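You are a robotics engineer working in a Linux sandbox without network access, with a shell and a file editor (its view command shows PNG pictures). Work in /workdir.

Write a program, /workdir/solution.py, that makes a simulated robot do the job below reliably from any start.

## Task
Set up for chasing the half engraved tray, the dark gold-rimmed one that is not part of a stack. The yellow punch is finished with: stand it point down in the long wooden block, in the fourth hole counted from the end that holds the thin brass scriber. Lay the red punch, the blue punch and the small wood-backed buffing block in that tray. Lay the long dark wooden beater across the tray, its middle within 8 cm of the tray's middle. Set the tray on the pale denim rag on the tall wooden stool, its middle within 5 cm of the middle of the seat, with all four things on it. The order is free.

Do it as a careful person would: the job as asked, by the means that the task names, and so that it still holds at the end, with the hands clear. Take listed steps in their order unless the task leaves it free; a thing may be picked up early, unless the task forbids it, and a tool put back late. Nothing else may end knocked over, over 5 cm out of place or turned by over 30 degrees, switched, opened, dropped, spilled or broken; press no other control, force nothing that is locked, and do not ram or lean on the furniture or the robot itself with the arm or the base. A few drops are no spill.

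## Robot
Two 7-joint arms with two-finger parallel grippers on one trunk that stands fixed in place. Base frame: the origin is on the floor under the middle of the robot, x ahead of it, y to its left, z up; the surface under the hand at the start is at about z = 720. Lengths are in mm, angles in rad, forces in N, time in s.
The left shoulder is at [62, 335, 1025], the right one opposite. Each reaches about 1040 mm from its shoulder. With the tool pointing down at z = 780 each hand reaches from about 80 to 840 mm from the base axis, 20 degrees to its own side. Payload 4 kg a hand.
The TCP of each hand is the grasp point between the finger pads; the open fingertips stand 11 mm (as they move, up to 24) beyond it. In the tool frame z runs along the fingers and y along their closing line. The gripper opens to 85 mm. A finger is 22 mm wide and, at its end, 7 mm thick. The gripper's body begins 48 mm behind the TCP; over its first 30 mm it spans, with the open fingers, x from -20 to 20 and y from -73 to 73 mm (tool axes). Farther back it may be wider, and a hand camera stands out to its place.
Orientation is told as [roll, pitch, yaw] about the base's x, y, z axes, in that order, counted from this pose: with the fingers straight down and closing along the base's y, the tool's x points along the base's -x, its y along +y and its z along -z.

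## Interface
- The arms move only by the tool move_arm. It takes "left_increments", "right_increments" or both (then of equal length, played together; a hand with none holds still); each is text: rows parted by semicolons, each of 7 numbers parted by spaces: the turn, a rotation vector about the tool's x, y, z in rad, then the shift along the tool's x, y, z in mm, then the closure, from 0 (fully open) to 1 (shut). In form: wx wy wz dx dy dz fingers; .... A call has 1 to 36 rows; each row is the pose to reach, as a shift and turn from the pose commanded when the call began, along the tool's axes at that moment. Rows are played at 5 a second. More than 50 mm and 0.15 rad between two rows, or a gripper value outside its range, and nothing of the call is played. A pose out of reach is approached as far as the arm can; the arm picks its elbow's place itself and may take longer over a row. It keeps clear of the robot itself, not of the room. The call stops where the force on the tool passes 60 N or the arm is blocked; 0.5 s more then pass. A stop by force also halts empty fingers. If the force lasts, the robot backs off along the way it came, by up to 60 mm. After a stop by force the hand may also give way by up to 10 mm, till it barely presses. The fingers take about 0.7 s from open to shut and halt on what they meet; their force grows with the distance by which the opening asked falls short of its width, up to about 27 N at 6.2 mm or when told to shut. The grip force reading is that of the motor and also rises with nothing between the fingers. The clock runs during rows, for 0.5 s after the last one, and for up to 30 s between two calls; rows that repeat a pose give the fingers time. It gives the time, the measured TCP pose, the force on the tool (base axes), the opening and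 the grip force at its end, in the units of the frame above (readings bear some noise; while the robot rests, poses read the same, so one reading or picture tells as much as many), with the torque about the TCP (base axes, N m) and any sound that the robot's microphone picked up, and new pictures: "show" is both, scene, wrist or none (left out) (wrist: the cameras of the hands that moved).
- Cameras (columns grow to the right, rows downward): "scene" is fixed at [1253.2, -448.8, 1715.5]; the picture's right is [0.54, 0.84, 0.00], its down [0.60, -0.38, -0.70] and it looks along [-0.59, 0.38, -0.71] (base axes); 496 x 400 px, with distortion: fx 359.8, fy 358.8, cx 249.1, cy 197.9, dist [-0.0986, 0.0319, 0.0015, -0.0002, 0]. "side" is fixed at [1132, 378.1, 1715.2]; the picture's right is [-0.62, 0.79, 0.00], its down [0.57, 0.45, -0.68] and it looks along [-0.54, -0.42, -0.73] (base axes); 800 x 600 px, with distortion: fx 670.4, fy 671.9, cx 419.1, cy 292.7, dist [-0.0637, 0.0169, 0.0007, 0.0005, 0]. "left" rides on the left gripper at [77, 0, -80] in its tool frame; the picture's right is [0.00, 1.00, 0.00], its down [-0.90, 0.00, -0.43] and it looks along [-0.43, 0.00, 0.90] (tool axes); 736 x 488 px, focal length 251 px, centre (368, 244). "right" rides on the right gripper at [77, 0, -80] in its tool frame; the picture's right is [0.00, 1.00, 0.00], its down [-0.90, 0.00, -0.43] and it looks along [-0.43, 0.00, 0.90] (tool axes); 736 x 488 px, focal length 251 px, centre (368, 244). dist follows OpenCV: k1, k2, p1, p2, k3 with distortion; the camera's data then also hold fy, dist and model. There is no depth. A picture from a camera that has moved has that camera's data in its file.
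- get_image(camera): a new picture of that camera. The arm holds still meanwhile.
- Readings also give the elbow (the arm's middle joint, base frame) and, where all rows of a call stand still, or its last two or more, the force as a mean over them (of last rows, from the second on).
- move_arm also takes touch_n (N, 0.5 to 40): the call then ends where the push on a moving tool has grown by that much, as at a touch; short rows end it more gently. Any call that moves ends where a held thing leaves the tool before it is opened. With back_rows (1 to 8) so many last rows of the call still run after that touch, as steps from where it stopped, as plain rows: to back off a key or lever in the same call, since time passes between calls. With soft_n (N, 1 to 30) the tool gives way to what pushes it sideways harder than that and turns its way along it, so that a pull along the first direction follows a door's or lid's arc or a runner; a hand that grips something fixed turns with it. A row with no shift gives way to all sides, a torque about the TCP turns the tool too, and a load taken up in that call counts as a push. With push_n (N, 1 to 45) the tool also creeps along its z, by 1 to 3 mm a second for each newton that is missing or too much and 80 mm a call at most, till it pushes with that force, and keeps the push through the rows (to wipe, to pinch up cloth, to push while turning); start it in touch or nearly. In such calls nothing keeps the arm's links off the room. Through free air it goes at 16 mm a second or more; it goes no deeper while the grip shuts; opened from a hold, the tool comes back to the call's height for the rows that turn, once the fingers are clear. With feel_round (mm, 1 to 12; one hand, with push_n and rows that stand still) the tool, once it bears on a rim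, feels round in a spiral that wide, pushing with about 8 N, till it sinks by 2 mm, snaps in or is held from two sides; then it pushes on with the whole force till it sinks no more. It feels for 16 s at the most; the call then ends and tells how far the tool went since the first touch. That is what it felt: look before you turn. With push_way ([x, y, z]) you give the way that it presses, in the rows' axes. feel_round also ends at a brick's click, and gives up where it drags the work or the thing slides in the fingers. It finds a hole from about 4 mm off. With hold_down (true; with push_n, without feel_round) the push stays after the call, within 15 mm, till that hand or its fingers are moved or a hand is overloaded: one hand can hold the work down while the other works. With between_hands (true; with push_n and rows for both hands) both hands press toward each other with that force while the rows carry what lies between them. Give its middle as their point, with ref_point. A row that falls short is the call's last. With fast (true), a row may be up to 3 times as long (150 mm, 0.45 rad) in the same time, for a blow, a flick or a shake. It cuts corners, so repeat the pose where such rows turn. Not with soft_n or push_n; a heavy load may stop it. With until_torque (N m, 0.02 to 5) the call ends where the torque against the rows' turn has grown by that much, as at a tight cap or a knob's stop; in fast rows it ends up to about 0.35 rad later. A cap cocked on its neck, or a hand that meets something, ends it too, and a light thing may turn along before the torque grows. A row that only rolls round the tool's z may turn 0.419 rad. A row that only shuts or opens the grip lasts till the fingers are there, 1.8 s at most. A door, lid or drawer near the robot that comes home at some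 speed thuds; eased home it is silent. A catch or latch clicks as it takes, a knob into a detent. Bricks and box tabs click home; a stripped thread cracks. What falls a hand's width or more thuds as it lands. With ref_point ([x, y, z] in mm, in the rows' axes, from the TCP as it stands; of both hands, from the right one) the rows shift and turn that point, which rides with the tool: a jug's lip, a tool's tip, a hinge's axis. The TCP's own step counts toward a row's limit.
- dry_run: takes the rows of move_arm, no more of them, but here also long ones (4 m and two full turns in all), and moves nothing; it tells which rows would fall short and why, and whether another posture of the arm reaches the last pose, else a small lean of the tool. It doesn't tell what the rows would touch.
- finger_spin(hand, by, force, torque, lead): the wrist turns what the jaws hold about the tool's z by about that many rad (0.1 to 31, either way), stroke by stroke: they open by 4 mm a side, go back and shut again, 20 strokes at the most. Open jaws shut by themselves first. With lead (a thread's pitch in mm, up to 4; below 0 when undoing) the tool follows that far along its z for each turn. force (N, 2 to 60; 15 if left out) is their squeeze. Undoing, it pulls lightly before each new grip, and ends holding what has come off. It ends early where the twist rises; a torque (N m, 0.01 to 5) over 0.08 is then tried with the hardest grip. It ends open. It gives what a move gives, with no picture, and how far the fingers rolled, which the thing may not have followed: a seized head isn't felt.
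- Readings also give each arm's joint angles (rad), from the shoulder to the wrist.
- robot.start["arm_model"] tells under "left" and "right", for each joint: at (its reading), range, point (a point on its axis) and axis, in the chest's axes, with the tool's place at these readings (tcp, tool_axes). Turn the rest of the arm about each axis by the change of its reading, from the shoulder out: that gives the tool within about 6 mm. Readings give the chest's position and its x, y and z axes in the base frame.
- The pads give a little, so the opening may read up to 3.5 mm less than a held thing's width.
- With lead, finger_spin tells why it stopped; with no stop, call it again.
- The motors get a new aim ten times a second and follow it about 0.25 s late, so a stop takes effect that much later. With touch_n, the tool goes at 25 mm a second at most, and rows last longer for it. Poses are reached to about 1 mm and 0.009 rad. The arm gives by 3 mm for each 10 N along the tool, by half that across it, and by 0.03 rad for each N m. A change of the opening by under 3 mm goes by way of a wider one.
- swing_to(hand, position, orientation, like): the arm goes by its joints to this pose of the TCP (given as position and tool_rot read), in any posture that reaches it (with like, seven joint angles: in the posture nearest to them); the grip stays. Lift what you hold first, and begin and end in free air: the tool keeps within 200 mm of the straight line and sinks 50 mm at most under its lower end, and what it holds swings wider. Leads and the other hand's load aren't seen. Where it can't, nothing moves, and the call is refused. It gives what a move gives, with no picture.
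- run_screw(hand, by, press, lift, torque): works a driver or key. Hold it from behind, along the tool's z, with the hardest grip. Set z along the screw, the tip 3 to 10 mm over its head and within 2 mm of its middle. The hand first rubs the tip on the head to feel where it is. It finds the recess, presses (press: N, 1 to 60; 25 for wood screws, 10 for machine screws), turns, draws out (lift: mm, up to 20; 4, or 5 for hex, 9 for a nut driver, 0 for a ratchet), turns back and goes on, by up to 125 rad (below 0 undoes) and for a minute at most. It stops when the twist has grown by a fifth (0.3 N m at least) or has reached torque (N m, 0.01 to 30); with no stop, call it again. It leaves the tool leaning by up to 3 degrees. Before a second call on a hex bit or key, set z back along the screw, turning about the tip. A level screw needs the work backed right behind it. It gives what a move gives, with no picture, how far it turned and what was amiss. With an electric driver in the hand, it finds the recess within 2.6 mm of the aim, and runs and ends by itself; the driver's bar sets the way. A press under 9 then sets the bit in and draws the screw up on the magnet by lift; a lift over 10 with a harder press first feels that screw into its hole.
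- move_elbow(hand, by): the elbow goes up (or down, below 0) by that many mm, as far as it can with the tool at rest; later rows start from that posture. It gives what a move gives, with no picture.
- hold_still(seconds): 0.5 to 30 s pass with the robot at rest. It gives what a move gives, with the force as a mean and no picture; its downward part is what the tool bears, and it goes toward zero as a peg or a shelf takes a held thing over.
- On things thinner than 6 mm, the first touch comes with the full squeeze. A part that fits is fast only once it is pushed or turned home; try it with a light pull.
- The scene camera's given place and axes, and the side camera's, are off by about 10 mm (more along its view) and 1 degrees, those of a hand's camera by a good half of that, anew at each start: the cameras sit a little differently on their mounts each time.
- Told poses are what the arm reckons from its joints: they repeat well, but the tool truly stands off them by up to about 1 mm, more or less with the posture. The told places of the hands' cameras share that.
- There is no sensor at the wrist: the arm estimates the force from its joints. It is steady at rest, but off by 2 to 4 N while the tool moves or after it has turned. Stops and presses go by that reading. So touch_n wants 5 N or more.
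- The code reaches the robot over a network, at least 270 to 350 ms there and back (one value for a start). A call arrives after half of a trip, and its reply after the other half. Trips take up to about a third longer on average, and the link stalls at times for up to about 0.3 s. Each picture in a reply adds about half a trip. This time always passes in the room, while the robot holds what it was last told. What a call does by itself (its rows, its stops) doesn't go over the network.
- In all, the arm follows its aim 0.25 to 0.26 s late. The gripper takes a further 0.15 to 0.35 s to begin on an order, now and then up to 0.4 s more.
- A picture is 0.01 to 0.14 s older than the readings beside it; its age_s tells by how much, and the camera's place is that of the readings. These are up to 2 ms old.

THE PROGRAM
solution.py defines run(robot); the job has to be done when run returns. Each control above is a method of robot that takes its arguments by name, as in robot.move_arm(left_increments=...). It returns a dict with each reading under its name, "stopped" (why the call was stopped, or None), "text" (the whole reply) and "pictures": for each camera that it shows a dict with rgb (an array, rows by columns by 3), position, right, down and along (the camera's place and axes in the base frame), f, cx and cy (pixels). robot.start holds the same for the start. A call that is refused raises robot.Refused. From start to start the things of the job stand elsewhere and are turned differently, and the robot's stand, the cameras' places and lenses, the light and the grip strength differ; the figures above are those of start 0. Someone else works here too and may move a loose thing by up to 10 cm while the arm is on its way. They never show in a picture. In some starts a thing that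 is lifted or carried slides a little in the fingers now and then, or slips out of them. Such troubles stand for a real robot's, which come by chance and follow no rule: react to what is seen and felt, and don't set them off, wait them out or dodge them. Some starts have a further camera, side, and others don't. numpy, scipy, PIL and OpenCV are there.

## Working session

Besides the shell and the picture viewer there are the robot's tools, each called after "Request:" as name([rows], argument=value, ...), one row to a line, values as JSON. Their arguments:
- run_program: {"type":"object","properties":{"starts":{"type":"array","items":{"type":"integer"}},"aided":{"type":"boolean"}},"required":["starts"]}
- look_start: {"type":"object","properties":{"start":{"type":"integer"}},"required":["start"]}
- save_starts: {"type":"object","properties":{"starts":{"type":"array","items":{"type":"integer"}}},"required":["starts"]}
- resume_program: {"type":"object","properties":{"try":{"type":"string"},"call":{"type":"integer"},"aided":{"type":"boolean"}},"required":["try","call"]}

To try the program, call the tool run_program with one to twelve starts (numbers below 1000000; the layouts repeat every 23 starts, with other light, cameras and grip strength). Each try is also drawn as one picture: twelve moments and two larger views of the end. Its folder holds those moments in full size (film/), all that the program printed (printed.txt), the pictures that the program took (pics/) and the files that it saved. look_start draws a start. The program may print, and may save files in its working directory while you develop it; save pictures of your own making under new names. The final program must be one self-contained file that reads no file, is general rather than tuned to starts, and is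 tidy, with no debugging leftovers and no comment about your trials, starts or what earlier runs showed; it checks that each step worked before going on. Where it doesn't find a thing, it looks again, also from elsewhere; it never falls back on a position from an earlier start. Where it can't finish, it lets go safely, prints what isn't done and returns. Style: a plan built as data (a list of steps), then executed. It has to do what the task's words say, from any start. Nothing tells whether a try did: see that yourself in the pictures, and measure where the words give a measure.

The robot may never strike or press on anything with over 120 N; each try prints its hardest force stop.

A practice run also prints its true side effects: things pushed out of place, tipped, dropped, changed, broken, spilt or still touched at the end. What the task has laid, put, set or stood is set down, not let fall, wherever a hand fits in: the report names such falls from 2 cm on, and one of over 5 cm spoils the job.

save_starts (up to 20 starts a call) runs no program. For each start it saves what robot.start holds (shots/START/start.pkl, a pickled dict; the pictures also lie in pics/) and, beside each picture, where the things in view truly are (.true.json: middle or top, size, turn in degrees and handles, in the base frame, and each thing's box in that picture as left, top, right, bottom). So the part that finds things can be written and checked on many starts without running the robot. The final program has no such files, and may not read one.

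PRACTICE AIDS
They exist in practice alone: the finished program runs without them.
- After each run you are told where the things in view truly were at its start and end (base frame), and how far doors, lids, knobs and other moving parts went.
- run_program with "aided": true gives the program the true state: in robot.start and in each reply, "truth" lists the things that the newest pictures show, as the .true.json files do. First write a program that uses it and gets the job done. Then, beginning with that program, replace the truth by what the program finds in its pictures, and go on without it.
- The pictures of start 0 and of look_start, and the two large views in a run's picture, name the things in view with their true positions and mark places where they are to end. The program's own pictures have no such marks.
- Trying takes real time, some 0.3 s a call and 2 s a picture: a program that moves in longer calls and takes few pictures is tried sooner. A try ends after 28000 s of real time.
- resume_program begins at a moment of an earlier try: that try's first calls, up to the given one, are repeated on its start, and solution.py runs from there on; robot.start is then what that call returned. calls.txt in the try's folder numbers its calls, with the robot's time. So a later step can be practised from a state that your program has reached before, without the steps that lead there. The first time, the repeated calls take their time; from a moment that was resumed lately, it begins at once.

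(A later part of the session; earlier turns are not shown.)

```bash
cd /workdir; sed -n 305,375p src/f_work.py; cat log.py; cat rp.py; cat lg.py; cat mk.sh; cat fall.sh
```

```text
        """Brings the open fingers round the thing and shuts them. False if they did not get it."""
        body, grasp = self.body, T @ grip.tool
        if body.line(hand, entry(grasp), 20):
            return False
        if grip.name in PUNCHES and not standing(T):
            # The pads reach a lying punch's middle only just above the ground, so that is felt for.
            if body.line(hand, shifted(grasp, 9 * UP), 5, touch_n=GUARD_N) or self.lower(hand, grasp, 10) > 5:
                return False
            body.line(hand, shifted(body.tool(hand), 2.3 * UP), 5)
        elif body.line(hand, grasp, 5, touch_n=GUARD_N) and not alike(body.tool(hand), grasp, 6, 5):
            return False
        body.fingers(hand, SHUT)
        return any(abs(body.gap(hand) - width) < min(6, 0.7 * width) for width in (grip.width, *np.multiply(grip.kind.half, 2)))

    def take(self, name, goal):
        """Picks the thing up in a way that serves the goal. Gives the hand, or None if there is no such way."""
        scene, body = self.scene, self.body
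        # A standing punch is held from the side, for which the farther arm has more room.
        sideways = standing(scene.poses[name]) or standing(goal.aims(scene, name)[0])
        for hand in self.free_hands(scene.place(name))[::-1 if sideways else 1]:
            if self.plan_taking(hand, name, goal, alone=True):
                self.park(other(hand))
                if plan := self.plan_taking(hand, name, goal):
                    break
        else:
            return None
        _, grip, route = plan
        body.openings[hand] = grip.opening
        self.travel({hand: route.path})
        self.refresh(body.view(hand), [name])
        plan = scene.knows(name) and self.plan_taking(hand, name, goal)
        if not plan or not alike(body.tool(hand), hover(plan[0] @ plan[1].tool), 20, 7):
            raise Setback(f"the {name} is not where it was seen before")
        T, grip, _ = plan
        body.openings[hand] = grip.opening
        if not self.close_on(hand, T, grip):
            scene.doubtful.add(name)
            self.withdraw(hand, grip.opening)
            raise Setback(f"the fingers did not get the {name}")
        grip = replace(grip, width=body.gap(hand), opening=min(body.gap(hand) + grip.opening - grip.width, OPEN))
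        body.loads[hand] = Load(grip, T)
        del scene.poses[name]
        body.line(hand, shifted(body.tool(hand), LIFT * UP), 12)
        return hand

    def unload(self, hand, T):
        """Notes that the hand's load has gone to the pose T, which a look has yet to confirm."""
        name = self.body.loads.pop(hand).grip.name
        self.scene.poses[name] = T
        self.scene.doubtful.add(name)

    def carry_to(self, hand, goal):
        """Brings the load above an aim of the goal, confirmed by a picture from there. Gives that aim."""
        scene, body, grip = self.scene, self.body, self.body.loads[hand].grip
        for looks in range(4):
            aims, start = goal.aims(scene, grip.name), body.tool(hand)
            below = [aim for aim in aims if any(alike(start, shifted(aim @ grip.tool, height * UP), 9, 5) for height in ABOVE)]
            for some in (below, aims):
                choices = list(itertools.islice(self.bringings(self.planner(hand), grip, start, body.angles(hand), some), 2))
                if choices:
                    break
            else:
                raise Setback(f"there is no free way for the {grip.name}")
            aim, route = min(choices, key=lambda choice: choice[1].cost() + 0.2 * (choice is not choices[0]))
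            if looks and some is below:
                return aim
            self.travel({hand: route.path})
            if goal.support is None:
                return aim
            self.refresh(body.view(hand), [goal.support])
            self.search(goal.support)


# ---- development logging (not part of the final program)
import time as _time, pickle as _pickle
np.set_printoptions(precision=1, suppress=True, linewidth=200)
_LOG = open('log.txt', 'w', buffering=1)
_KEY = {YELLOW: 'yellow', RED: 'red', BLUE: 'blue', BUFFER: 'felt', BEATER: 'wooden', TRAY: 'half'}
_S = dict(truth={}, calls=0, views=[])
def _log(*a): print(*a, file=_LOG)
def _truth(r):
    T = r.get('truth')
    if T:
        T = T['things'] if isinstance(T, dict) else T
        _S['truth'] = {t['name'].split()[0]: t for t in T}
class _Spy:
    def __init__(s, robot): s.r = robot; s.start = robot.start; s.Refused = robot.Refused; _truth(robot.start)
    def get_image(s, **kw):
        r = s.r.get_image(**kw); _S['calls'] += 1; _truth(r)
        _log('  #%d pic %s' % (_S['calls'], kw['camera']), *['%s%s/%s/%s' % (k[:3], np.array(t['centre']), t.get('yaw'), t.get('tilt')) for k, t in _S['truth'].items() if 'centre' in t and k in _KEY.values()]); return r
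    def __getattr__(s, name):
        def call(**kw):
            r = getattr(s.r, name)(**kw); _S['calls'] += 1
            extra = [l for l in r['text'].split('\n') if l and not l.startswith(('clock', 'left_', 'right_', 'chest'))]
            for h in [kw['hand']] if 'hand' in kw else [h for h in HANDS if h + '_increments' in kw]:
              _log('  #%d %s t=%.0f %s n=%d%s p=%s F=%s gap=%.1f gf=%.0f q=%s %s' % (_S['calls'], name[:4], r['clock'], h[0], kw.get(h + '_increments', '').count(';') + 1, ' touch' if 'touch_n' in kw else '', np.array(r[h + '_position']), np.array(r[h + '_wrist_force']), r[h + '_finger_gap'], r[h + '_finger_force'], ' '.join('%.2f' % v for v in r[h + '_joint angles']), ' | '.join(e[:90] for e in extra)))
            return r
        return call
def _wrap(cls, name, before=None, after=None):
    f = getattr(cls, name)
    def g(s, *a, **k):
        if before: before(s, *a, **k)
        try: r = f(s, *a, **k)
        except Setback as e:
            if name in ('perform', 'survey', 'empty_hands'): _log('SETBACK', e)
            raise
        if after: after(s, r, *a, **k)
        return r
    setattr(cls, name, g)
_find = find
def find(scene, name, *a):
    r = _find(scene, name, *a); find.score = r.score if r else 0; return r
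def _spot(s, r, name, views, near, reach, *a, **k):
    T = s.scene.poses.get(name); t = _S['truth'].get(_KEY.get(name))
    e = ''
    if r and t and len(views) == 1: e = 'err=%s yaw %.0f' % (T[:3, 3] - t['centre'], (bearing(T[:3, 0]) - t['yaw'] + 90) % 180 - 90 if name in (RED, BUFFER, BEATER) else 0)
    _log('    spot %s %s %.2f %s %s %s' % ('block' if name == BLOCK else name[:6], 'ok' if r else 'MISSING', find.score, T[:3, 3] if r else '', ('standing' if standing(T) else '%.0f' % bearing(T[:3, 0])) if r else '', e))
_wrap(Looker, 'spot', after=_spot)
_wrap(Looker, 'survey', after=lambda s, r: _log('SURVEY seat %s %s stacks %s tools %d mounts %s' % (s.scene.poses.get(SEAT, np.eye(4))[:3, 3], np.array(s.scene.seat_half or 0), s.scene.stacks, len(s.scene.tools), [c.mount * (1, 1, 1, 1e3, 1e3, 1e3) for c in s.body.cameras.values()])))
_wrap(Worker, 'perform', before=lambda s, n, g: _log('STEP', n, 'cpu=%.0f' % _time.process_time()))
_wrap(Worker, 'empty_hands')
_wrap(Worker, 'close_on', after=lambda s, r, h, T, g: _log('  CLOSE', g.name, r, 'tool-grasp', s.body.tool(h)[:3, 3] - (T @ g.tool)[:3, 3], 'z', s.body.tool(h)[:3, 2] * 100))
_wrap(Worker, 'lower', after=lambda s, r, *a: _log('  LOWER %.1f' % r))
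_wrap(Worker, 'carry_to', after=lambda s, r, *a: _log('  AIM', r[:3, 3], '%.0f' % bearing(r[:3, 0])))
_wrap(Worker, 'insert', after=lambda s, r, h, aim: _log('  INSERT', r, s.body.tool(h)[:3, 3] - (aim @ s.body.loads[h].grip.tool)[:3, 3]))
def _travel(s, paths):
    _S['q'] = {}
    for hand, path in paths.items():
        q = s.body.angles(hand)
        for T in path: q, _ = s.body.arms[hand].follow(T, q)
        _S['q'][hand] = q
_wrap(Mover, 'travel', before=_travel, after=lambda s, r, p: _log('  TRAVEL qdiff', *['%.2f' % np.abs(q - s.body.angles(h)).max() for h, q in _S['q'].items()]))
def _pd(p):
    T = p.grip.tool; side = bearing(T[:3, 3]); L = about('z', -side) @ T[:3, :3]
    return 'side%.0f/sk%.0f/sw%.0f' % (side, np.degrees(np.arcsin(-L[1, 2])), np.degrees(np.linalg.norm(p.swivel)))
_wrap(Porter, 'plan_carrying', after=lambda s, r, g: _log('  CARRYPLAN', r and (r[0][:3, 3], '%.0f' % bearing(r[0][:3, 0]), [_pd(p) for p, _ in r[1].values()])))
_REC = open('rec.pkl', 'wb')
def _view(s, r, hand, picture=None):
    r.index = len(_S['views']); _S['views'].append(1)
    _pickle.dump(('view', dict(index=r.index, hand=hand, blockers=r.blockers.astype(np.float32), truth=dict(_S['truth']), colour=r.camera.table_colour)), _REC); _REC.flush()
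_wrap(Body, 'view', after=_view)
def _pre(s, name, views, near, reach, *a, **k):
    c = s.scene
    _pickle.dump(('spot', dict(name=name, views=[v.index for v in views], near=near, reach=reach, mounts={h: k.mount.copy() for h, k in s.body.cameras.items()},
        halves={n: k.half for n, k in c.kinds.items()}, scene={k: v for k, v in vars(c).items() if k != 'kinds'})), _REC); _REC.flush()
_wrap(Looker, 'spot', before=_pre)
_run = run
def run(robot):
    _run(_Spy(robot)); _log('END cpu=%.0f' % _time.process_time())
# replay of recorded spots
import glob, json, os, time, sys, re, pickle
exec(''.join(open(f).read() for f in sorted(glob.glob('/workdir/src/[a-c]_*.py'))))
from util import loadpic
from mont import mont
np.set_printoptions(precision=1,suppress=True,linewidth=170)
KEY = {YELLOW: 'yellow', RED: 'red', BLUE: 'blue', BUFFER: 'felt', BEATER: 'wooden', TRAY: 'half'}
class Run:
    def __init__(s,run):
        s.run=run; s.vrec=[]; s.spots=[]; s.cams={h:Camera() for h in ('left','right')}; s.cache={}
        f=open(f'/workdir/runs/{run}/rec.pkl','rb')
        while True:
            try: k,d=pickle.load(f)
            except EOFError: break
            if k=='view': s.vrec.append(d)
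            elif k=='spot': s.spots.append(d)
        s.files=sorted(glob.glob(f'/workdir/runs/{run}/pics/*_left.png')+glob.glob(f'/workdir/runs/{run}/pics/*_right.png'))
        for d in s.vrec: s.cams[d['hand']].table_colour=d['colour']
    def view(s,i):
        if i not in s.cache:
            if len(s.cache)>14: s.cache.pop(next(iter(s.cache)))
            d=s.vrec[i]; assert d['hand'] in s.files[i]
            v=View(loadpic(s.files[i]),s.cams[d['hand']],d['blockers'].astype(float)); v.index=i; v.truth=d['truth']; v.hand=d['hand']; v.name=os.path.basename(s.files[i])[:-4]; s.cache[i]=v
        return s.cache[i]
    def setup(s,d):
        if any((s.cams[h].mount!=m).any() for h,m in d['mounts'].items()): s.cache={}
        for h,m in d['mounts'].items(): s.cams[h].mount[:]=m
        sc=Scene(); vars(sc).update(pickle.loads(pickle.dumps(d['scene'])))
        dz=720-vars(sc).pop('table',720)
        for k in sc.poses:
            if k!=SEAT: sc.poses[k][2,3]+=dz
        for n,h in d['halves'].items():
            sc.kinds[n]=next((k for k in [KINDS[n],*TUMBLED.get(n,[])] if k.half==h),KINDS[n])
        return sc,[s.view(i) for i in d['views']]
def bgr(a): return np.clip(a[...,::-1],0,255).astype(np.uint8).copy()
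def top(v,c,z,half,step):
    P=Patch(c,half,step); im,seen=v.sample(P.at_height(z),v.rgb); im=im.copy(); im[~seen]=im[~seen]*0.5+vec(70,0,70)
    return bgr(im)
def draw(v,sc,T,kind,im=None):
    im=bgr(v.rgb) if im is None else im
    for p in v.project(carry(T,kind.cues[0][1])): cv2.circle(im,tuple(int(x) for x in np.clip(p,-99,9999)),0,(0,255,0),-1)
    return im
def crop(v,im,P,r,out=240):
    u,w=np.clip(v.project(np.asarray(P,float)),0,(735,487)).astype(int); im=cv2.copyMakeBorder(im,r,r,r,r,cv2.BORDER_CONSTANT)
    return cv2.resize(im[w:w+2*r,u:u+2*r],(out,out),interpolation=cv2.INTER_CUBIC)
import sys,re
# lg.py run pattern before after : compact view of a log
L=open(f'/workdir/runs/{sys.argv[1]}/log.txt').read().split('\n')
pat,b,a=sys.argv[2],int(sys.argv[3]),int(sys.argv[4]); keep=sys.argv[5].split(',') if len(sys.argv)>5 else []
def short(l):
    l=re.sub(r'(left|right) joints allow.*?\]( \| )?','',l); l=re.sub(r' +',' ',l).replace('[ ','[')
    if 'q' not in keep: l=re.sub(r' q=[-\d. ]+',' ',l)
    if ' pic ' in l: l=' '.join(l.split(' ')[:4])+' '+' '.join(m for m in re.findall(r'[a-z]{3}\[[^\]]*\]/\S+',l) if m[:3] in keep)
    if 'spot' in l and keep and not any(k in l for k in [{'fel':'buff','woo':'beat','hal':'tray'}.get(k,k) for k in keep if k!='q']): return None
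    return l[:170]
idx=sorted({j for i,l in enumerate(L) if re.search(pat,l) for j in range(max(0,i-b),min(len(L),i+a+1))})
for k,j in enumerate(idx):
    if k and j!=idx[k-1]+1 and a+b: print('..')
    s=short(L[j])
    if s and not s.startswith(' TRAVEL'): print(s)
#!/bin/sh
cd /workdir; cat src/[a-f]_*.py log.py > solution.py
cd /workdir; (timeout 550 python fake.py 0 1 2 3 4 5 6 7 8 9 10 11 > /tmp/f1.txt 2>&1 & timeout 550 python fake.py 12 13 14 15 16 17 18 19 20 21 22 > /tmp/f2.txt 2>&1; wait); cat /tmp/f1.txt /tmp/f2.txt | grep -v Done | uniq -c | cut -c7- | sed 's/ az/ /g;s/calls=[0-9]* //'
```

```bash
cd /workdir; cat src/c_find.py
```

```text
# ------------------------------------------------------------------ the things
# A thing's frame has its origin in the middle, x along its length (toward a punch's point) and z up.

YELLOW, RED, BLUE = "yellow punch", "red punch", "blue punch"
BUFFER, BEATER, TRAY, BLOCK, SEAT = "buffing block", "beater", "tray", "punch block", "seat"
PUNCHES = (YELLOW, RED, BLUE)
THINGS = (TRAY, BLOCK, *PUNCHES, BUFFER, BEATER)    # what others rest on comes first

HOLES = np.linspace(-100, 100, 6)       # along the block, from the scriber's end
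HOLE_DEPTH = 34.0
TRAY_RADIUS, TRAY_FLOOR_RADIUS = 161.0, 105.0
TRAY_PROFILE = ((0, 105, 127, 152, 161), (-10, -10, -5, 16, 21))     # radius, height of the inner face


def area(xs, ys, z=0.0):
    return np.array([(x, y, z) for x in xs for y in ys], float)


def span(half, step):
    return np.linspace(-half, half, int(2 * half / step) + 1)


def outline(half_x, half_y, offsets, step, z=0.0):
    """Points along a rectangle's sides, moved outward by each of the offsets."""
    sides = [area(span(half_x, step), (-half_y - d, half_y + d), z) for d in offsets]
    ends = [area((-half_x - d, half_x + d), span(half_y, step), z) for d in offsets]
    return np.vstack(sides + ends)


def rings(radii, z, count=72):
    return np.array([heading(a) * r + UP * z for r in radii for a in np.arange(count) * 360 / count])


def spheres(points, radius):
    return np.column_stack([points, np.full(len(points), radius)])


@dataclass(frozen=True, eq=False)
class Kind:
    """The shape and looks of a thing as it lies."""
    name: str
    half: tuple         # half of the length, width and height
    cues: tuple         # (look, points in the thing's frame, weight); the first one marks the thing
    body: np.ndarray    # spheres that fill it
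    least: float = 0.5  # the lowest score at which it counts as seen


def punch_kind(name, colour, printed=0.0):
    """`printed` weighs against more of the colour all round, as on a label or wrapper."""
    sleeve = span(20, 2.5) + 3.5
    return Kind(name, (48, 6.5, 6.5), (
        (colour, area(sleeve, span(5.5, 1.3)), 1.0),
        (colour, area(sleeve, (-10.5, -9, -7.5, 7.5, 9, 10.5)), -0.6),
        (colour, area((-24, -22, -20, 27, 29, 31), (-4, 0, 4)), -0.4),
        ("light", area(range(-42, -22, 3), (-2.5, 0, 2.5)), -0.35),
        ("light", area(range(29, 42, 2), (-1.5, 0, 1.5)), 0.25),
        (colour, outline(24, 6, (8, 14, 20, 26), 8) + (3.5, 0, 0), -printed),
    ), spheres(area(span(42, 7), [0]), 6.3), least=0.4)


def filling(half, radius):
    """Spheres that fill a box."""
    return spheres(np.array(list(itertools.product(*(span(h - radius, 1.2 * radius) if h - radius > 0.6 * radius else
                                                     np.unique([radius - h, h - radius]) for h in half)))), radius)


def buffer_kind(width, height):
    return Kind(BUFFER, (35, width, height), (
        ("wood", area(span(33, 4), span(width - 1.5, 3), height - 9), 1.0),
        ("wood", outline(35, width, (2, 5, 8), 5, height - 9), -1.0),
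    ), filling((35, width, height), 9), least=0.55)


def beater_kind(width, height):
    z = height - 12
    return Kind(BEATER, (179, width, height), (
        ("brown", area(span(168, 8), span(width - 3.5, 5), z), 1.0),
        ("brown", area(span(165, 10), np.outer((-1, 1), width + vec(2.5, 5.5, 9.5)).ravel(), z), -0.6),
        ("brown", area((-192, -187, -182, 182, 187, 192), (-10, 0, 10), z), -0.2),
        ("brown", area((-176, -171, -166, 166, 171, 176), (-10, 0, 10), z), 0.2),
    ), filling((179, width, height), 15), least=0.6)


def around_holes(points):
    return np.vstack([points + (x, 0, 0) for x in HOLES])


KINDS = {kind.name: kind for kind in (
    punch_kind(YELLOW, "yellow"),
    punch_kind(RED, "red", printed=4.0),
    punch_kind(BLUE, "blue"),
    buffer_kind(22.5, 17),
    beater_kind(23.5, 15),
    Kind(BLOCK, (130, 36, 21), (
        ("wood", area(span(126, 9), (-33, -25, -15, 15, 25, 33), 21), 0.6),
        ("wood", area(span(126, 9), (-43, -39, 39, 43), 21), -0.2),
        ("wood", area((-160, -150, -140, -134, 134, 140, 150, 160), span(30, 10), 21), -0.3),
        ("wood", area((-126, -120, -114, 114, 120, 126), span(30, 10), 21), 0.3),
        ("dark", around_holes(outline(6, 6, (1.5, 0, -3), 4, 21)), 0.8),
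        ("dark", around_holes(outline(6, 6, (3.5, 5), 4, 21)), -0.8),
    ), np.empty((0, 4)), least=0.85),
    Kind(TRAY, (161, 161, 21), (
        ("gold", np.vstack([rings([155], 17), rings([157.5], 19), rings([160], 20)]), 1.0),
        ("gold", rings((163, 165), 20), -0.7),
        ("gold", rings((144, 148), 11), -0.3),
    ), np.vstack([spheres(rings([r], z, 48), 8) for r, z in ((153, 13), (122, -3), (85, -12.5))]), least=0.15),
)}

# Other ways in which a thing may come to lie when it falls.
TUMBLED = {
    BUFFER: [buffer_kind(17, 22.5)],
    BEATER: [beater_kind(15, 23.5)],
}


def standing(T):
    return T[2, 0] < -0.7


def upright(place, facing):
    """The frame of a punch that stands point down, its z toward the bearing `facing`."""
    return pose(place, about("z", facing) @ about("y", 90))


def box_distance(T, half):
    def distance(points):
        out = np.abs(carry(inverse(T), points)) - half
        return np.linalg.norm(np.maximum(out, 0), axis=-1) + np.minimum(out.max(axis=-1), 0)
    return distance


def post_distance(centre, radius, top):
    """Distance to something round that reaches up to top(r) at the radius r."""
    def distance(points):
        r = np.linalg.norm(points[..., :2] - centre[:2], axis=-1)
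        out, above = r - radius, points[..., 2] - top(r)
        return np.hypot(np.maximum(out, 0), np.maximum(above, 0)) + np.minimum(np.maximum(out, above), 0)
    return distance


def spheres_distance(balls):
    tree = cKDTree(balls[:, :3])

    def distance(points):
        gaps, nearest = tree.query(points, k=3)
        return (gaps - balls[nearest, 3]).min(axis=-1)
    return distance


class Scene:
    """Where things are believed to be."""

    def __init__(self):
        self.poses = {}
        self.kinds = dict(KINDS)
        self.scores = {}            # of the sightings that the poses come from
        self.doubtful = set()       # things whose pose a look has yet to confirm
        self.fallen = set()         # things that have slipped from the fingers and not been set down since
        self.block_read = False     # whether the block's frame is known to point away from the scriber
        self.tools = []             # frames, in the block's frame, of the other tools that stand in it
        self.seat_half = None       # half of the seat's length and width
        self.stacks = []            # (x, y, top) of the stacks of trays
        self.bare = None            # a place on the table that is free of anything but the tray

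    def knows(self, name):
        return name in self.poses and name not in self.doubtful

    def place(self, name):
        return self.poses[name][:3, 3]

    def riders(self):
        """The things that go along when the tray is lifted."""
        return [name for name in (*PUNCHES, BUFFER, BEATER)
                if name in self.poses and flat_distance(self.place(name), self.place(TRAY)) < TRAY_RADIUS - 15]

    def hole(self, number):
        """The middle of a hole's mouth, counted from 1 at the scriber's end."""
        return carry(self.poses[BLOCK], (HOLES[number - 1], 0, KINDS[BLOCK].half[2]))

    def ground(self, name, xy):
        """The height of what the named thing could lie on at these places."""
        points = np.concatenate([xy, np.zeros_like(xy[..., :1])], axis=-1)
        height = np.full(xy.shape[:-1], TABLE)
        supports = {TRAY: [SEAT], BLOCK: [], BUFFER: [SEAT, TRAY], BEATER: [SEAT, TRAY]}
        for support in supports.get(name, [BLOCK, SEAT, TRAY]):
            if support in self.poses:
                T, half = self.poses[support], (*self.seat_half, 0) if support == SEAT else KINDS[support].half
                local = carry(inverse(T), points)
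                if support == TRAY:
                    r = np.linalg.norm(local[..., :2], axis=-1)
                    height = np.where(r < TRAY_RADIUS + 2, T[2, 3] + np.interp(r, *TRAY_PROFILE), height)
                else:
                    height = np.where((np.abs(local[..., :2]) < half[:2]).all(axis=-1), T[2, 3] + half[2], height)
        return height

    def resting(self, kind, spots):
        """The poses in which a thing would lie at these spots (x, y, yaw)."""
        name, (length, _, thickness) = kind.name, kind.half
        along = np.linspace(0.1, 1, 30) * (length - 4 if name not in (TRAY, BLOCK) else 1)
        ahead = np.column_stack([np.cos(np.radians(spots[:, 2])), np.sin(np.radians(spots[:, 2]))])
        props = []
        for side in (-1, 1):
            heights = self.ground(name, spots[:, None, :2] + side * along[:, None] * ahead[:, None])
            props.append((along[np.argmax(heights + 1e-3 * along, axis=1)], heights.max(axis=1)))
        (back, low), (front, high) = props
        slope = np.clip((high - low) / (back + front), -0.6, 0.6)
        poses = levels(spots, low + slope * back + thickness)
        poses[:, :3, :3] = poses[:, :3, :3] @ Rotation.from_rotvec(np.outer(-np.arctan(slope), (0, 1, 0))).as_matrix()
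        return poses

    def obstacles(self):
        """Distance functions of everything that is known to stand in the way, by name."""
        found = {"table": lambda points: points[..., 2] - TABLE}
        for name, T in self.poses.items():
            if name == TRAY:
                found[name] = post_distance(T[:3, 3], TRAY_RADIUS, lambda r, z=T[2, 3]: z + np.interp(r, *TRAY_PROFILE))
            elif name == SEAT:
                found[name] = box_distance(shifted(T, -400 * UP), (*np.add(self.seat_half, (20, 60)), 400))
            else:
                found[name] = box_distance(T, self.kinds[name].half)
        for i, tool in enumerate(self.tools):
            found[f"tool {i}"] = box_distance(self.poses[BLOCK] @ tool, (45, 7, 7))
        for i, stack in enumerate(self.stacks):
            found[f"stack {i}"] = post_distance(stack, TRAY_RADIUS + 25, lambda r, z=stack[2]: z + 15)
        return found


# ------------------------------------------------------------------ finding things

def levels(spots, heights):
    poses = np.tile(np.eye(4), (len(spots), 1, 1))
    poses[:, :3, :3] = Rotation.from_rotvec(np.outer(np.radians(spots[:, 2]), UP)).as_matrix()
    poses[:, :2, 3], poses[:, 2, 3] = spots[:, :2], heights
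    return poses


def scores(cues, poses, views):
    """How well the cues fit the views at each of the poses. What is mostly hidden scores less."""
    total, visible = 0.0, None
    for look, points, weight in cues:
        places = np.einsum("mij,nj->mni", poses[:, :3, :3], points) + poses[:, None, :3, 3]
        samples = [view.sample(places, view.look(look)) for view in views]
        count = sum(seen.sum(axis=1) for _, seen in samples)
        total = total + weight * sum((values * seen).sum(axis=1) for values, seen in samples) / np.maximum(count, 1)
        if visible is None:
            visible = np.any([seen for _, seen in samples], axis=0).mean(axis=1)
    return total * ramp(visible, 0.3, 0.6)


def climb(score, start, steps, rounds=40):
    """A pattern search for the best score near start."""
    moves = np.array(list(itertools.product(*[(0, -1, 1) if s else (0,) for s in steps]))) * steps
    best, scale = np.array(start, float), 1.0
    for _ in range(rounds):
        tried = score(best + scale * moves)
        pick = int(np.argmax(tried))
        best = best + scale * moves[pick]
        scale *= 0.5 if pick == 0 else 1.0
        if scale < 0.04:
            break
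    return best, float(tried[pick])


def look_map(views, look, points):
    """A look, averaged over the views that see each of the points."""
    samples = [view.sample(points, view.look(look)) for view in views]
    return (sum(values * seen for values, seen in samples) / np.maximum(sum(seen for _, seen in samples), 1)).astype(np.float32)


def summits(values, patch, count, apart):
    """The places of the highest local maxima of a map."""
    cells = np.argwhere((values == ndimage.maximum_filter(values, int(apart / patch.step) | 1)) & (values > 0.08))
    return patch.place(cells[np.argsort(-values[tuple(cells.T)])[:count]])


def rim_map(views, patch, z):
    """For each place, how much of a gold rim goes round it at the height z."""
    n = int(TRAY_RADIUS / patch.step) + 2
    ring = ramp(np.abs(np.hypot(*(np.indices((2 * n + 1,) * 2) - n)) * patch.step - 157), 4 + patch.step, 3)
    return cv2.filter2D(look_map(views, "gold", patch.at_height(z)), -1, ring / ring.sum(), borderType=cv2.BORDER_CONSTANT)


Sighting = collections.namedtuple("Sighting", "score kind pose")


def find_lying(scene, kind, views, near, reach):
    """The best fit for a thing that lies within reach of the place near."""
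    name, (length, width, thickness) = kind.name, kind.half
    patch = Patch(near, np.add(reach, length), 3.0 if name in PUNCHES else 4.0)
    if name == TRAY:
        supports = {TABLE, scene.place(SEAT)[2] if SEAT in scene.poses else TABLE}
        likely = np.max([rim_map(views, patch, z + 40) for z in supports], axis=0)
        yaws, slides, steps = [0], np.zeros(1), (3, 3, 0)
    else:
        look, points, _ = kind.cues[0]
        marked = look_map(views, look, patch.at_height(scene.ground(name, patch.xy) + thickness + points[0, 2]))
        likely = blur(marked, 0.8 * width / patch.step) - blur(marked, 2 * width / patch.step)
        yaws = np.arange(0, 360 if name in PUNCHES else 180, 6 if length > 100 else 15)
        step = min(0.5 * width, 6)
        slides, steps = vec(*fanned(0, 2.5, int(length / 2.5))), (step, step, np.degrees(step / length))
    spots = np.array([[(*xy, yaw) for yaw in yaws] for xy in summits(likely, patch, 30, 30)])
    if not len(spots):
        return Sighting(0.0, kind, None)
    block = scene.obstacles().get(BLOCK) if name != BLOCK else None

    def score(tried):
        poses = scene.resting(kind, tried)
        beyond = np.maximum(np.abs(tried[:, :2] - near[:2]) - reach, 0).sum(axis=1)
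        in_block = block(poses[:, :3, 3]) < 0 if block else 0
        return scores(kind.cues, poses, views) - 0.5 * (np.abs(poses[:, 2, 0]) + in_block) - 0.004 * beyond

    def settle(spot):
        for _ in range(2):
            line = spot + np.outer(slides, heading(spot[2]))
            spot, best = climb(score, line[np.argmax(score(line))], steps)
        return spot, best

    first = score(spots.reshape(-1, 3)).reshape(spots.shape[:2])
    seeds = [spots[i, first[i].argmax()] for i in np.argsort(-first.max(axis=1))[:4]]
    if name in scene.poses:
        seeds.append(vec(*scene.place(name)[:2], bearing(scene.poses[name][:3, 0])))
    spot, best = max(map(settle, seeds), key=lambda fit: fit[1])
    return Sighting(best, kind, scene.resting(kind, spot[None])[0])


def find_standing(scene, kind, view):
    """The best fit for a punch that stands, or leans, in one of the block's holes."""
    cues = [(look, points[points[:, 0] < 8], weight) for look, points, weight in kind.cues[:4]]

    def fit(pivot):
        frame = upright((0, 0, kind.half[0] - HOLE_DEPTH + 7), bearing(view.place - pivot))

        def leaned(tried):
            poses = np.tile(pose(pivot), (len(tried), 1, 1))
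            poses[:, :3, :3] = Rotation.from_rotvec(tried[:, :2] @ np.eye(2, 3), degrees=True).as_matrix()
            poses[:, :2, 3] += tried[:, 2:]
            return poses @ frame

        def score(tried):
            return scores(cues, leaned(tried), [view]) + 0.15 - tried ** 2 @ (0.0002, 0.0002, 0.006, 0.006)

        found, best = climb(score, np.zeros(4), (5, 5, 1.5, 1.5), rounds=9)
        return Sighting(best, kind, leaned(found[None])[0])

    numbers = range(2 if scene.block_read else 1, len(HOLES) + 1)      # the first hole holds the scriber
    return max((fit(scene.hole(number) - 7 * UP) for number in numbers), key=lambda sighting: sighting.score)


def find(scene, name, views, near, reach):
    """The sighting of a thing that the views show near that place, or None."""
    kinds = [KINDS[name], *TUMBLED.get(name, [])] if name in scene.fallen else [scene.kinds[name]]
    fits = [find_lying(scene, kind, views, near, reach) for kind in kinds]
    if name in PUNCHES and BLOCK in scene.poses and flat_distance(scene.place(BLOCK), near) < np.max(reach) + 130:
        fits += [find_standing(scene, KINDS[name], view) for view in views]
    best = max(fits, key=lambda fit: fit.score)
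    if best.score <= best.kind.least:
        return None
    # A small patch of colour far from where the punch was may be anything, so it has to fit well.
    strayed = name in PUNCHES and name in scene.poses and flat_distance(best.pose[:3, 3], scene.place(name)) > 350
    return None if strayed and best.score < 0.75 else best


def agree(name, A, B):
    """Whether two sightings of a thing differ by no more than their errors."""
    if standing(A) or standing(B):
        return standing(A) and standing(B) and flat_distance(A[:3, 3], B[:3, 3]) < 15
    in_line = abs(A[:3, 0] @ B[:3, 0]) > np.cos(np.radians(3 if name == BLOCK else 12))
    return flat_distance(A[:3, 3], B[:3, 3]) < (9 if name == TRAY else 6) and (in_line or name == TRAY)


def in_plain_view(scene, name, view):
    """Whether a thing, where it is believed to be, would be near and all but unhidden in the view."""
    marks = carry(scene.poses[name], scene.kinds[name].cues[0][1][::3])
    toward = view.place - scene.place(name)
    if np.linalg.norm(toward) > 470 or unit(toward)[2] < 0.6:
        return False
    seen = view.sample(marks[None], view.grey)[1][0]
    if standing(scene.poses[name]):
        return seen.all() and 0.8 < unit(toward)[2] < 0.98
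    sight_lines = marks + np.linspace(0.04, 1, 40)[:, None, None] * (view.place - marks)
    for other, distance in scene.obstacles().items():
        if other != name:
            seen &= distance(sight_lines).min(axis=0) > 0
    return seen.mean() > 0.8


def read_block(scene, views):
    """Points the block's frame away from the scriber's end and notes the other tools in it.
    False if the scriber cannot be told in these views."""
    def tool_in(x, lean):
        return pose((x, 0, 21 - HOLE_DEPTH), turn(np.radians([*lean, 0]))) @ upright((0, 0, 79), 0)

    leans = [lean for lean in itertools.product(range(-21, 22, 3), repeat=2) if np.hypot(*lean) < 23]
    shaft = area(span(35, 5), [0])
    ends = []
    for x in (HOLES[0], HOLES[-1]):
        frames = np.array([tool_in(x, lean) for lean in leans])
        brass = [scores([("brass", shaft, 1.0)], scene.poses[BLOCK] @ frames, [view]) for view in views]
        agreed = np.mean(brass, axis=0)
        ends.append((agreed.max(), frames[agreed.argmax()]))
    (weak, _), (strong, scriber) = sorted(ends, key=lambda end: end[0])
    if strong < 0.25 or strong < 1.6 * weak:
        return False
    if scriber[0, 3] > 0:
        scene.poses[BLOCK], scriber = scene.poses[BLOCK] @ level((0, 0, 0), 180), level((0, 0, 0), 180) @ scriber
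    scene.tools = [scriber]
    for number in range(2, len(HOLES) + 1):
        mouth = level(scene.hole(number), bearing(scene.poses[BLOCK][:3, 0]))[None]
        empty = max(scores([("dark", area(span(5, 2), span(5, 2)), 1.0)], mouth, [view])[0] for view in views)
        known = any(flat_distance(scene.place(n), mouth[0, :3, 3]) < 15 for n in PUNCHES if n in scene.poses)
        if empty < 0.7 and not known:
            scene.tools.append(upright((HOLES[number - 1], 0, 39), 0))
    return True


def find_stacks(views):
    """The tall stacks of trays, as (x, y, top)."""
    patch, rims = Patch((600, 0), (550, 1100), 6.0), []
    for z in np.arange(TABLE + 100, TABLE + 450, 7):
        cell, score = peak_of(rim_map(views, patch, z))
        rims.append((score, *patch.place(cell), z))
    least, stacks = max(0.2, 0.7 * max(rims)[0]), []
    for score, *place in reversed(rims):
        if score > least and all(flat_distance(place, other) > TRAY_RADIUS for other in stacks):
            stacks.append(vec(*place))
    return stacks


def denim_patches(views):
    """The middles of denim-coloured patches that stand high above the table, placed by stereo."""
    for view in views:
        denim = cv2.erode((view.look("denim") * view.clear > 0.7).astype(np.uint8), np.ones((7, 7), np.uint8))
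        count, labels, stats, _ = cv2.connectedComponentsWithStats(denim)
        for label in sorted(range(1, count), key=lambda i: -stats[i, cv2.CC_STAT_AREA])[:3]:
            rows, columns = np.nonzero(cv2.dilate((labels == label).astype(np.uint8), np.ones((9, 9), np.uint8)))
            pixels = np.column_stack([columns, rows])[None, ::1 + len(rows) // 3000]
            own = view.grey[pixels[..., 1], pixels[..., 0]]

            def agreement(z):
                samples = [other.sample(view.on_plane(pixels, z), other.grey) for other in views if other is not view]
                return max(np.corrcoef(own[seen], grey[seen])[0, 1] if seen.mean() > 0.5 else 0 for grey, seen in samples)

            if len(rows) > 1500 and view.rays(pixels)[..., 2].max() < -0.1:
                z = max(np.arange(TABLE + 150, view.place[2] - 100, 4.0), key=agreement, default=TABLE)
                z = max(z + span(4, 0.5), key=agreement)
                if agreement(z) > 0.6:
                    yield view.on_plane(pixels, z)[0].mean(axis=0)


def find_seat(views):
    """The top of the stool and its half sizes, from the bare wood round the rag; or None."""
    for rag in denim_patches(views):
        patch = Patch(rag, 380, 2.0)

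        def agreed(look):
            samples = [view.sample(patch.at_height(rag[2]), view.look(look)) for view in views]
            least = np.min([np.where(seen, values, 1) for values, seen in samples], axis=0)
            return (least > 0.45) & (sum(seen for _, seen in samples) >= 2)

        wood = agreed("brown")
        top = cv2.morphologyEx((wood | agreed("denim")).astype(np.uint8), cv2.MORPH_CLOSE, np.ones((5, 5), np.uint8))
        top = cv2.morphologyEx(top, cv2.MORPH_OPEN, cv2.getStructuringElement(cv2.MORPH_ELLIPSE, (15, 15)))
        labels = cv2.connectedComponents(top)[1]
        wood &= (labels == labels[patch.shape[0] // 2, patch.shape[1] // 2]) & (labels > 0)
        if wood.sum() * patch.step ** 2 > 8000:
            middle, (length, width), yaw = cv2.minAreaRect(patch.xy[wood].astype(np.float32))
            if length < width:
                length, width, yaw = width, length, yaw + 90
            if width > 150 and length < 480:
                return level((*middle, rag[2]), yaw), (length / 2, width / 2)
    return None
```

```bash
cd /workdir; cat src/a_geo.py src/d_body.py
```

```text
import collections
import contextlib
import functools
import itertools
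from dataclasses import dataclass, field, replace

import cv2
import numpy as np
from scipy import ndimage, optimize
from scipy.spatial import cKDTree
from scipy.spatial.transform import Rotation

# ------------------------------------------------------------------ geometry
# A pose is a 4 x 4 matrix in the base frame. Lengths are in mm, named angles in degrees.

UP = np.array([0.0, 0.0, 1.0])
TOOL_DOWN = np.diag([-1.0, 1.0, -1.0])


def vec(*values):
    return np.array(values, float)


def unit(v):
    return v / np.linalg.norm(v)


def pose(place=(0, 0, 0), axes=np.eye(3)):
    T = np.eye(4)
    T[:3, :3], T[:3, 3] = axes, place
    return T


def inverse(T):
    return pose(-T[:3, :3].T @ T[:3, 3], T[:3, :3].T)


def shifted(T, by):
    return pose(T[:3, 3] + by, T[:3, :3])


def carry(T, points):
    return np.asarray(points, float) @ T[:3, :3].T + T[:3, 3]


def carry_spheres(T, spheres):
    return np.column_stack([carry(T, spheres[:, :3]), spheres[:, 3]])


def turn(rotation_vector):
    return cv2.Rodrigues(np.asarray(rotation_vector, float))[0]


def turn_of(axes):
    return Rotation.from_matrix(axes).as_rotvec()


def about(axis, degrees):
    return turn(np.eye(3)["xyz".index(axis)] * np.radians(degrees))


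def heading(degrees):
    return vec(np.cos(np.radians(degrees)), np.sin(np.radians(degrees)), 0)


def bearing(v):
    return np.degrees(np.arctan2(v[1], v[0]))


def wrapped(degrees):
    return (degrees + 180) % 360 - 180


def level(place, yaw=0.0):
    return pose(place, about("z", yaw))


def leaning(yaw, lean):
    """Tool axes that lean from straight down toward the bearing yaw, where the camera is too."""
    return about("z", yaw) @ about("y", -lean) @ about("x", 180)


def flat_distance(a, b):
    return float(np.hypot(a[0] - b[0], a[1] - b[1]))


def fanned(middle, step, count):
    """Values that spread out to both sides of the middle one."""
    return [middle + step * k for k in sorted(range(-count, count + 1), key=abs)]


def chain(start, end, count, radius):
    """Spheres (x, y, z, radius) in a line."""
    return [[*p, radius] for p in np.linspace(start, end, count)]


def finger_reach(gap):
    """How far the fingertips stand beyond the TCP at this opening."""
    return 24 - 57 * (1 - np.sqrt(1 - (gap / 114 - 0.103) ** 2))


def hand_spheres(gap):
    """The gripper, its camera and the wrist as spheres in the tool frame."""
    y, tip = gap / 2, finger_reach(gap)
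    knuckle = (55 + gap / 12, -63 - gap / 3.6)
    side = [[0, 40, -80, 16], [0, 15, -86, 24]]
    side += chain((16, 22, -78), (-16, 22, -78), 2, 14) + chain((10, 13, -58), (-10, 13, -58), 2, 10)
    for x in (-7, 0, 7):
        side += chain((x, y + 4, tip - 4), (x, y + 4, tip - 34), 5, 4)
    for x in (-1, 1):
        side += chain((7 * x, y + 10, tip - 30), (7 * x, y + 25, tip - 51), 3, 7)
        side += chain((6 * x, y + 25, tip - 51), (6 * x, *knuckle), 5, 7.5)[1:]
        side += chain((13 * x, y + 8, tip - 45), (13 * x, 13, -77), 4, 7)
    side += [[77, 12, -92, 20], [58, 28, -155, 25]]
    middle = [[16, 0, -78, 15], [-16, 0, -78, 15], [0, 0, -108, 40], [50, 0, -112, 22]]
    middle += chain((10, 0, -58), (-10, 0, -58), 2, 10) + chain((0, 0, -150), (0, 0, -310), 5, 48)
    return np.vstack([side, np.array(side) * (1, -1, 1, 1), middle])


# ------------------------------------------------------------------ the robot

HANDS = ("left", "right")
OPEN, SHUT = 85.0, 0.0
ROWS_PER_CALL = 24
TURN_PER_MM = 0.003     # a row may turn by this many rad for each mm of its pace

WRIST_BEHIND = 310.0    # from the TCP back to the wrist joint
JOINT_MARGINS = (0.12, 0.08, 0.12, 0.05, 0.12, 0.08, 0.12)
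AT_EASE = vec(0, 0.7, 0, 1.7, 0, 0.5, 0)

ROBOT_FRAME = {
    "pole": post_distance(vec(60, 0), 35, lambda r: 1600),
    "crossbar": box_distance(pose((50, 0, 700)), (120, 450, 45)),
}


class Setback(Exception):
    """Something did not go as meant. The step can be tried again after a new look."""


def strain(angles):
    """How far a posture is from one that leaves the arm free to go on in any direction."""
    return float((((angles - AT_EASE) * (0.4, 0.4, 0.9, 0, 0.7, 0.2, 0.25)) ** 2).sum())


class Arm:
    """A model of one arm: what it reaches, and where its links go."""

    def __init__(self, start, hand):
        model, chest = start["arm_model"][hand], pose(start["chest position"], np.transpose(start["chest axes"]))
        self.zero, self.limits = vec(*model["at"]), np.array(model["range"]) + np.outer(JOINT_MARGINS, (1, -1))
        self.limits[3, 0] = 0.2    # the elbow is never quite straight
        self.points = carry(chest, model["point"])
        self.axes = np.array([unit(chest[:3, :3] @ axis) for axis in model["axis"]])
        self.tool = chest @ pose(model["tcp"], Rotation.from_matrix(np.transpose(model["tool_axes"])).as_matrix())
        self.shoulder = self.points[1]

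    def forward(self, angles):
        """The tool's pose, and a point on each joint's axis with the axis itself."""
        R, shift, points, axes = np.eye(3), np.zeros(3), [], []
        for point, axis, change in zip(self.points, self.axes, angles - self.zero):
            points.append(R @ point + shift)
            axes.append(R @ axis)
            R = R @ turn(axis * change)
            shift = points[-1] - R @ point
        return pose(shift, R) @ self.tool, np.array(points), np.array(axes)

    def follow(self, goal, angles, limited=True):
        """The joint angles that bring the tool to goal with the least motion, and whether they do."""
        low, high = np.minimum(self.limits[:, 0], angles), np.maximum(self.limits[:, 1], angles)
        for _ in range(12):
            T, points, axes = self.forward(angles)
            error = np.r_[(goal[:3, 3] - T[:3, 3]) / 300, turn_of(goal[:3, :3] @ T[:3, :3].T)]
            if error @ error < 0.004 ** 2:
                return angles, True
            J = np.vstack([np.cross(axes, T[:3, 3] - points).T / 300, axes.T])
            for _ in range(2):      # a joint that is at its limit leaves the work to the others
                change = J.T @ np.linalg.solve(J @ J.T + 0.002 * np.eye(6), error)
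                stuck = np.where(change < 0, angles <= low, angles >= high)
                if not (limited and stuck.any()):
                    break
                J[:, stuck] = 0
            angles = angles + change * 0.4 / max(np.abs(change).max(), 0.4)
            angles = np.clip(angles, low, high) if limited else angles
        return angles, False

    def spans(self, T):
        """Whether the wrist is neither too near the shoulder nor too far from it, at a pose or at each of many."""
        reach = np.linalg.norm(T[..., :3, 3] - WRIST_BEHIND * T[..., :3, 2] - self.shoulder, axis=-1)
        return (255 < reach) & (reach < 721)

    def postures(self, T, angles):
        """Joint angles within the limits that give the pose T, with the wrist bent one way or the other."""
        if not self.spans(T):
            return []
        for goal in straight(self.forward(angles)[0], T, 130):
            angles, _ = self.follow(goal, angles, limited=False)
        flipped = angles * (1, 1, 1, 1, 1, -1, 1) + (0, 0, 0, 0, np.pi, 0, np.pi)
        both = [self.follow(T, np.clip(np.radians(wrapped(np.degrees(guess))), *self.limits.T)) for guess in (angles, flipped)]
        return [angles for angles, reached in both if reached]

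    def arc(self, A, B, first, last, pace):
        """The tool's path from A to B while the joints turn evenly from their first angles to their last."""
        corners = [A, *(self.forward(angles)[0] for angles in np.linspace(first, last, 14)[1:-1]), B]
        fine = np.concatenate([straight(a, b, pace / 6) for a, b in zip(corners, corners[1:])])
        return fine[(len(fine) - 1) % 6::6]

    def links(self, angles):
        """Spheres along the upper arm and the forearm."""
        shoulder, elbow, wrist = self.forward(angles)[1][[1, 3, 5]]
        return np.array(chain(shoulder, elbow, 7, 55) + chain(elbow, wrist, 6, 52)[1:])


@dataclass
class Load:
    """What a hand holds."""
    grip: "Grip"
    origin: np.ndarray  # the pose it was taken from


class Body:
    """The robot's latest readings, and the calls that move it."""

    def __init__(self, robot):
        self.robot, self.readings = robot, robot.start
        self.arms = {hand: Arm(robot.start, hand) for hand in HANDS}
        self.cameras = {hand: Camera() for hand in HANDS}
        self.openings = dict.fromkeys(HANDS, OPEN)
        self.loads = {}

    def tool(self, hand):
        axes = Rotation.from_euler("xyz", self.readings[f"{hand}_tool_rot"]).as_matrix() @ TOOL_DOWN
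        return pose(self.readings[f"{hand}_position"], axes)

    def angles(self, hand):
        return vec(*self.readings[f"{hand}_joint angles"])

    def gap(self, hand):
        return self.readings[f"{hand}_finger_gap"]

    def outline(self, hand):
        """The hand and its load as spheres in the tool frame."""
        return self.loads[hand].grip.holding() if hand in self.loads else hand_spheres(self.gap(hand))

    def spheres(self, hand):
        return np.vstack([carry_spheres(self.tool(hand), self.outline(hand)), self.arms[hand].links(self.angles(hand))])

    def view(self, hand, picture=None):
        picture = picture or self.robot.get_image(camera=hand)["pictures"][hand]
        return View(picture, self.cameras[hand], np.vstack([self.spheres(h) for h in HANDS]))

    def rows(self, hand, path):
        closure = 1 - self.openings[hand] / OPEN
        return ";".join(" ".join(f"{v:.4f}" for v in (*turn_of(T[:3, :3]), *T[:3, 3], closure))
                        for T in inverse(self.tool(hand)) @ path)

    def play(self, paths, **options):
        """Moves each named hand through its poses, one a row. True if that was stopped on the way."""
        for first in range(0, min(map(len, paths.values())), ROWS_PER_CALL):
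            parts = {hand: path[first:first + ROWS_PER_CALL] for hand, path in paths.items()}
            try:
                self.readings = self.robot.move_arm(**{f"{hand}_increments": self.rows(hand, parts[hand]) for hand in parts}, **options)
            except self.robot.Refused as refusal:
                raise Setback(f"a move was refused: {refusal}")
            for hand in parts:
                if hand in self.loads and not self.loads[hand].grip.fills(self.gap(hand)):
                    raise Setback(f"the {self.loads[hand].grip.name} is no longer in the {hand} hand")
            if self.readings["stopped"]:
                return True
            for hand, part in parts.items():
                if not alike(self.tool(hand), part[-1], 22, 6):
                    raise Setback(f"the {hand} hand fell short of its aim")
        return False

    def line(self, hand, goal, pace, **options):
        """Moves the tool straight to goal, by pace mm a row; a second hand on the same load goes along.
        True if that was stopped on the way."""
        path, hands = straight(self.tool(hand), goal, pace), self.loads if hand in self.loads else [hand]
        return self.play({h: path @ inverse(self.tool(hand)) @ self.tool(h) for h in hands}, **options)

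    def fingers(self, hand, opening):
        self.openings[hand] = opening
        self.play({hand: self.tool(hand)[None]})

    def unwind(self, hand):
        """While the upper arm is upright, undoes the twist in it that many moves add up to. The tool stays."""
        angles = self.angles(hand)
        if abs(angles[1]) < 0.3 and abs(angles[2]) > 1:
            angles[[0, 2]] -= angles[2]
            with contextlib.suppress(self.robot.Refused):
                self.readings = self.robot.swing_to(hand=hand, position=list(self.readings[f"{hand}_position"]),
                                                    orientation=list(self.readings[f"{hand}_tool_rot"]), like=angles.tolist())


# ------------------------------------------------------------------ foreseeing motions

CLUTTER = 65.0      # the height of odds and ends on the table that the scene does not list
EMPTY_PACE, LADEN_PACE, TRAY_PACE = 40, 28, 18      # mm a row
RISES = (0, 70, 160, 280)
SIDESTEPS = ((0, 0), (70, 0), (0, -70), (0, 70), (-70, 0), (150, 0))


def alike(A, B, distance, degrees):
    return (np.linalg.norm(A[:3, 3] - B[:3, 3]) < distance
            and np.linalg.norm(turn_of(A[:3, :3].T @ B[:3, :3])) < np.radians(degrees))


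def sweep(start, place, pace, tilt=(0, 0, 0), yaw=0.0):
    """Poses from start along a line to place, turning by the vector tilt and by yaw rad about the vertical."""
    way, angle = place - start[:3, 3], np.linalg.norm(tilt) + abs(yaw)
    count = int(max(np.linalg.norm(way), angle / TURN_PER_MM) / pace) + 1
    done = np.linspace(0, 1, count + 1)[1:, None]
    poses = np.tile(np.eye(4), (count, 1, 1))
    poses[:, :3, :3] = (Rotation.from_rotvec(done * yaw * UP) * Rotation.from_rotvec(done * tilt)).as_matrix() @ start[:3, :3]
    poses[:, :3, 3] = start[:3, 3] + done * way
    return poses


def straight(A, B, pace):
    return sweep(A, B[:3, 3], pace, tilt=turn_of(B[:3, :3] @ A[:3, :3].T))


def swivels(A, B, pace):
    """The two straight paths from A to B that turn about the vertical, and tilt no more than they must."""
    whole = B[:3, :3] @ A[:3, :3].T
    yaw = np.arctan2(whole[1, 0] - whole[0, 1], whole[0, 0] + whole[1, 1])
    return [sweep(A, B[:3, 3], pace, turn_of(turn(-yaw * UP) @ whole), way) for way in (yaw, yaw - np.copysign(2 * np.pi, yaw))]


def detours(A, path, pace):
    """The path from A itself, then ever higher and wider variants of it."""
    yield path
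    for aside, rise in itertools.product(SIDESTEPS, RISES):
        top, across = max(A[2, 3], path[-1, 2, 3]) + rise, path.copy()
        across[:, :2, 3], across[:, 2, 3] = path[:, :2, 3] + aside, top
        yield np.concatenate([sweep(A, vec(*A[:2, 3] + aside, top), pace), across, sweep(across[-1], path[-1, :3, 3], pace)])


@dataclass
class Route:
    path: np.ndarray    # the tool's poses, one a row
    angles: np.ndarray  # the joints at its end

    def cost(self):
        return strain(self.angles) + 0.03 * len(self.path)


class Planner:
    """Tries out one arm's motions among the obstacles, without moving."""

    def __init__(self, arm, obstacles):
        self.arm, self.obstacles = arm, obstacles

    def clearances(self, poses, outline):
        """For each obstacle, how near it comes at each pose to the spheres that ride with the tool."""
        centres = np.einsum("mij,nj->mni", poses[:, :3, :3], outline[:, :3]) + poses[:, None, :3, 3]
        return {name: (distance(centres) - outline[:, 3]).min(axis=1) for name, distance in self.obstacles.items()}

    def room(self, path, outline, touching=()):
        """The least clearance of the spheres along the path, but for obstacles that they only touch."""
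        nearest = {name: near.min() for name, near in self.clearances(path, outline).items()}
        return min(near for name, near in nearest.items() if name not in touching or near < -4)

    def trace(self, path, angles):
        """The joint angles at the path's end, or None if the arm cannot follow it freely."""
        links = [self.arm.links(angles)[2:]]
        for T in path:
            before = angles
            angles, reached = self.arm.follow(T, angles)
            if not reached or np.abs(angles - before).max() > 0.45:
                return None
            links.append(self.arm.links(angles)[2:])
        links = np.array(links)
        for name, distance in self.obstacles.items():
            near = (distance(links[..., :3]) - links[..., 3]).min(axis=1)
            if near.min() < min(10 + CLUTTER * (name == "table"), near[0] - 5):
                return None
        return angles

    def airy(self, A, path, outline, room):
        """Whether the path gains that much room as it leaves A, and keeps it until it nears its end."""
        poses = np.concatenate([A[None], path])
        gone = np.r_[0, np.cumsum(np.linalg.norm(np.diff(poses[:, :2, 3], axis=0), axis=1))]
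        for name, near in self.clearances(poses, outline).items():
            ends = np.minimum(near[0] + 0.2 * gone, near[-1] + 0.2 * (gone[-1] - gone))
            if (near < np.minimum(ends - 2, room + CLUTTER * (name == "table"))).any():
                return False
        return True

    def routes(self, A, B, angles, grip=None):
        """Free ways from A to B, with what the grip holds. The shortest that strains the arm least comes first."""
        postures = self.arm.postures(B, angles)
        if not postures:
            return []
        outline, pace = (grip.holding(), LADEN_PACE) if grip else (hand_spheres(OPEN), EMPTY_PACE)
        plain, arcs = swivels(A, B, pace), [self.arm.arc(A, B, angles, posture, pace) for posture in postures]
        choices = [plain[:1] + arcs] if grip is None else [plain, arcs] if grip.name in PUNCHES else [plain]
        for room, bases in itertools.product((30, 12), choices):
            routes = []
            for base in bases:
                free = (path for path in detours(A, base, pace) if self.arm.spans(path[3:]).all() and self.airy(A, path, outline, room))
                traced = (Route(path, self.trace(path, angles)) for path in itertools.islice(free, 3))
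                routes += itertools.islice((route for route in traced if route.angles is not None), 1)
            if routes:
                return sorted(routes, key=Route.cost)
        return []
```

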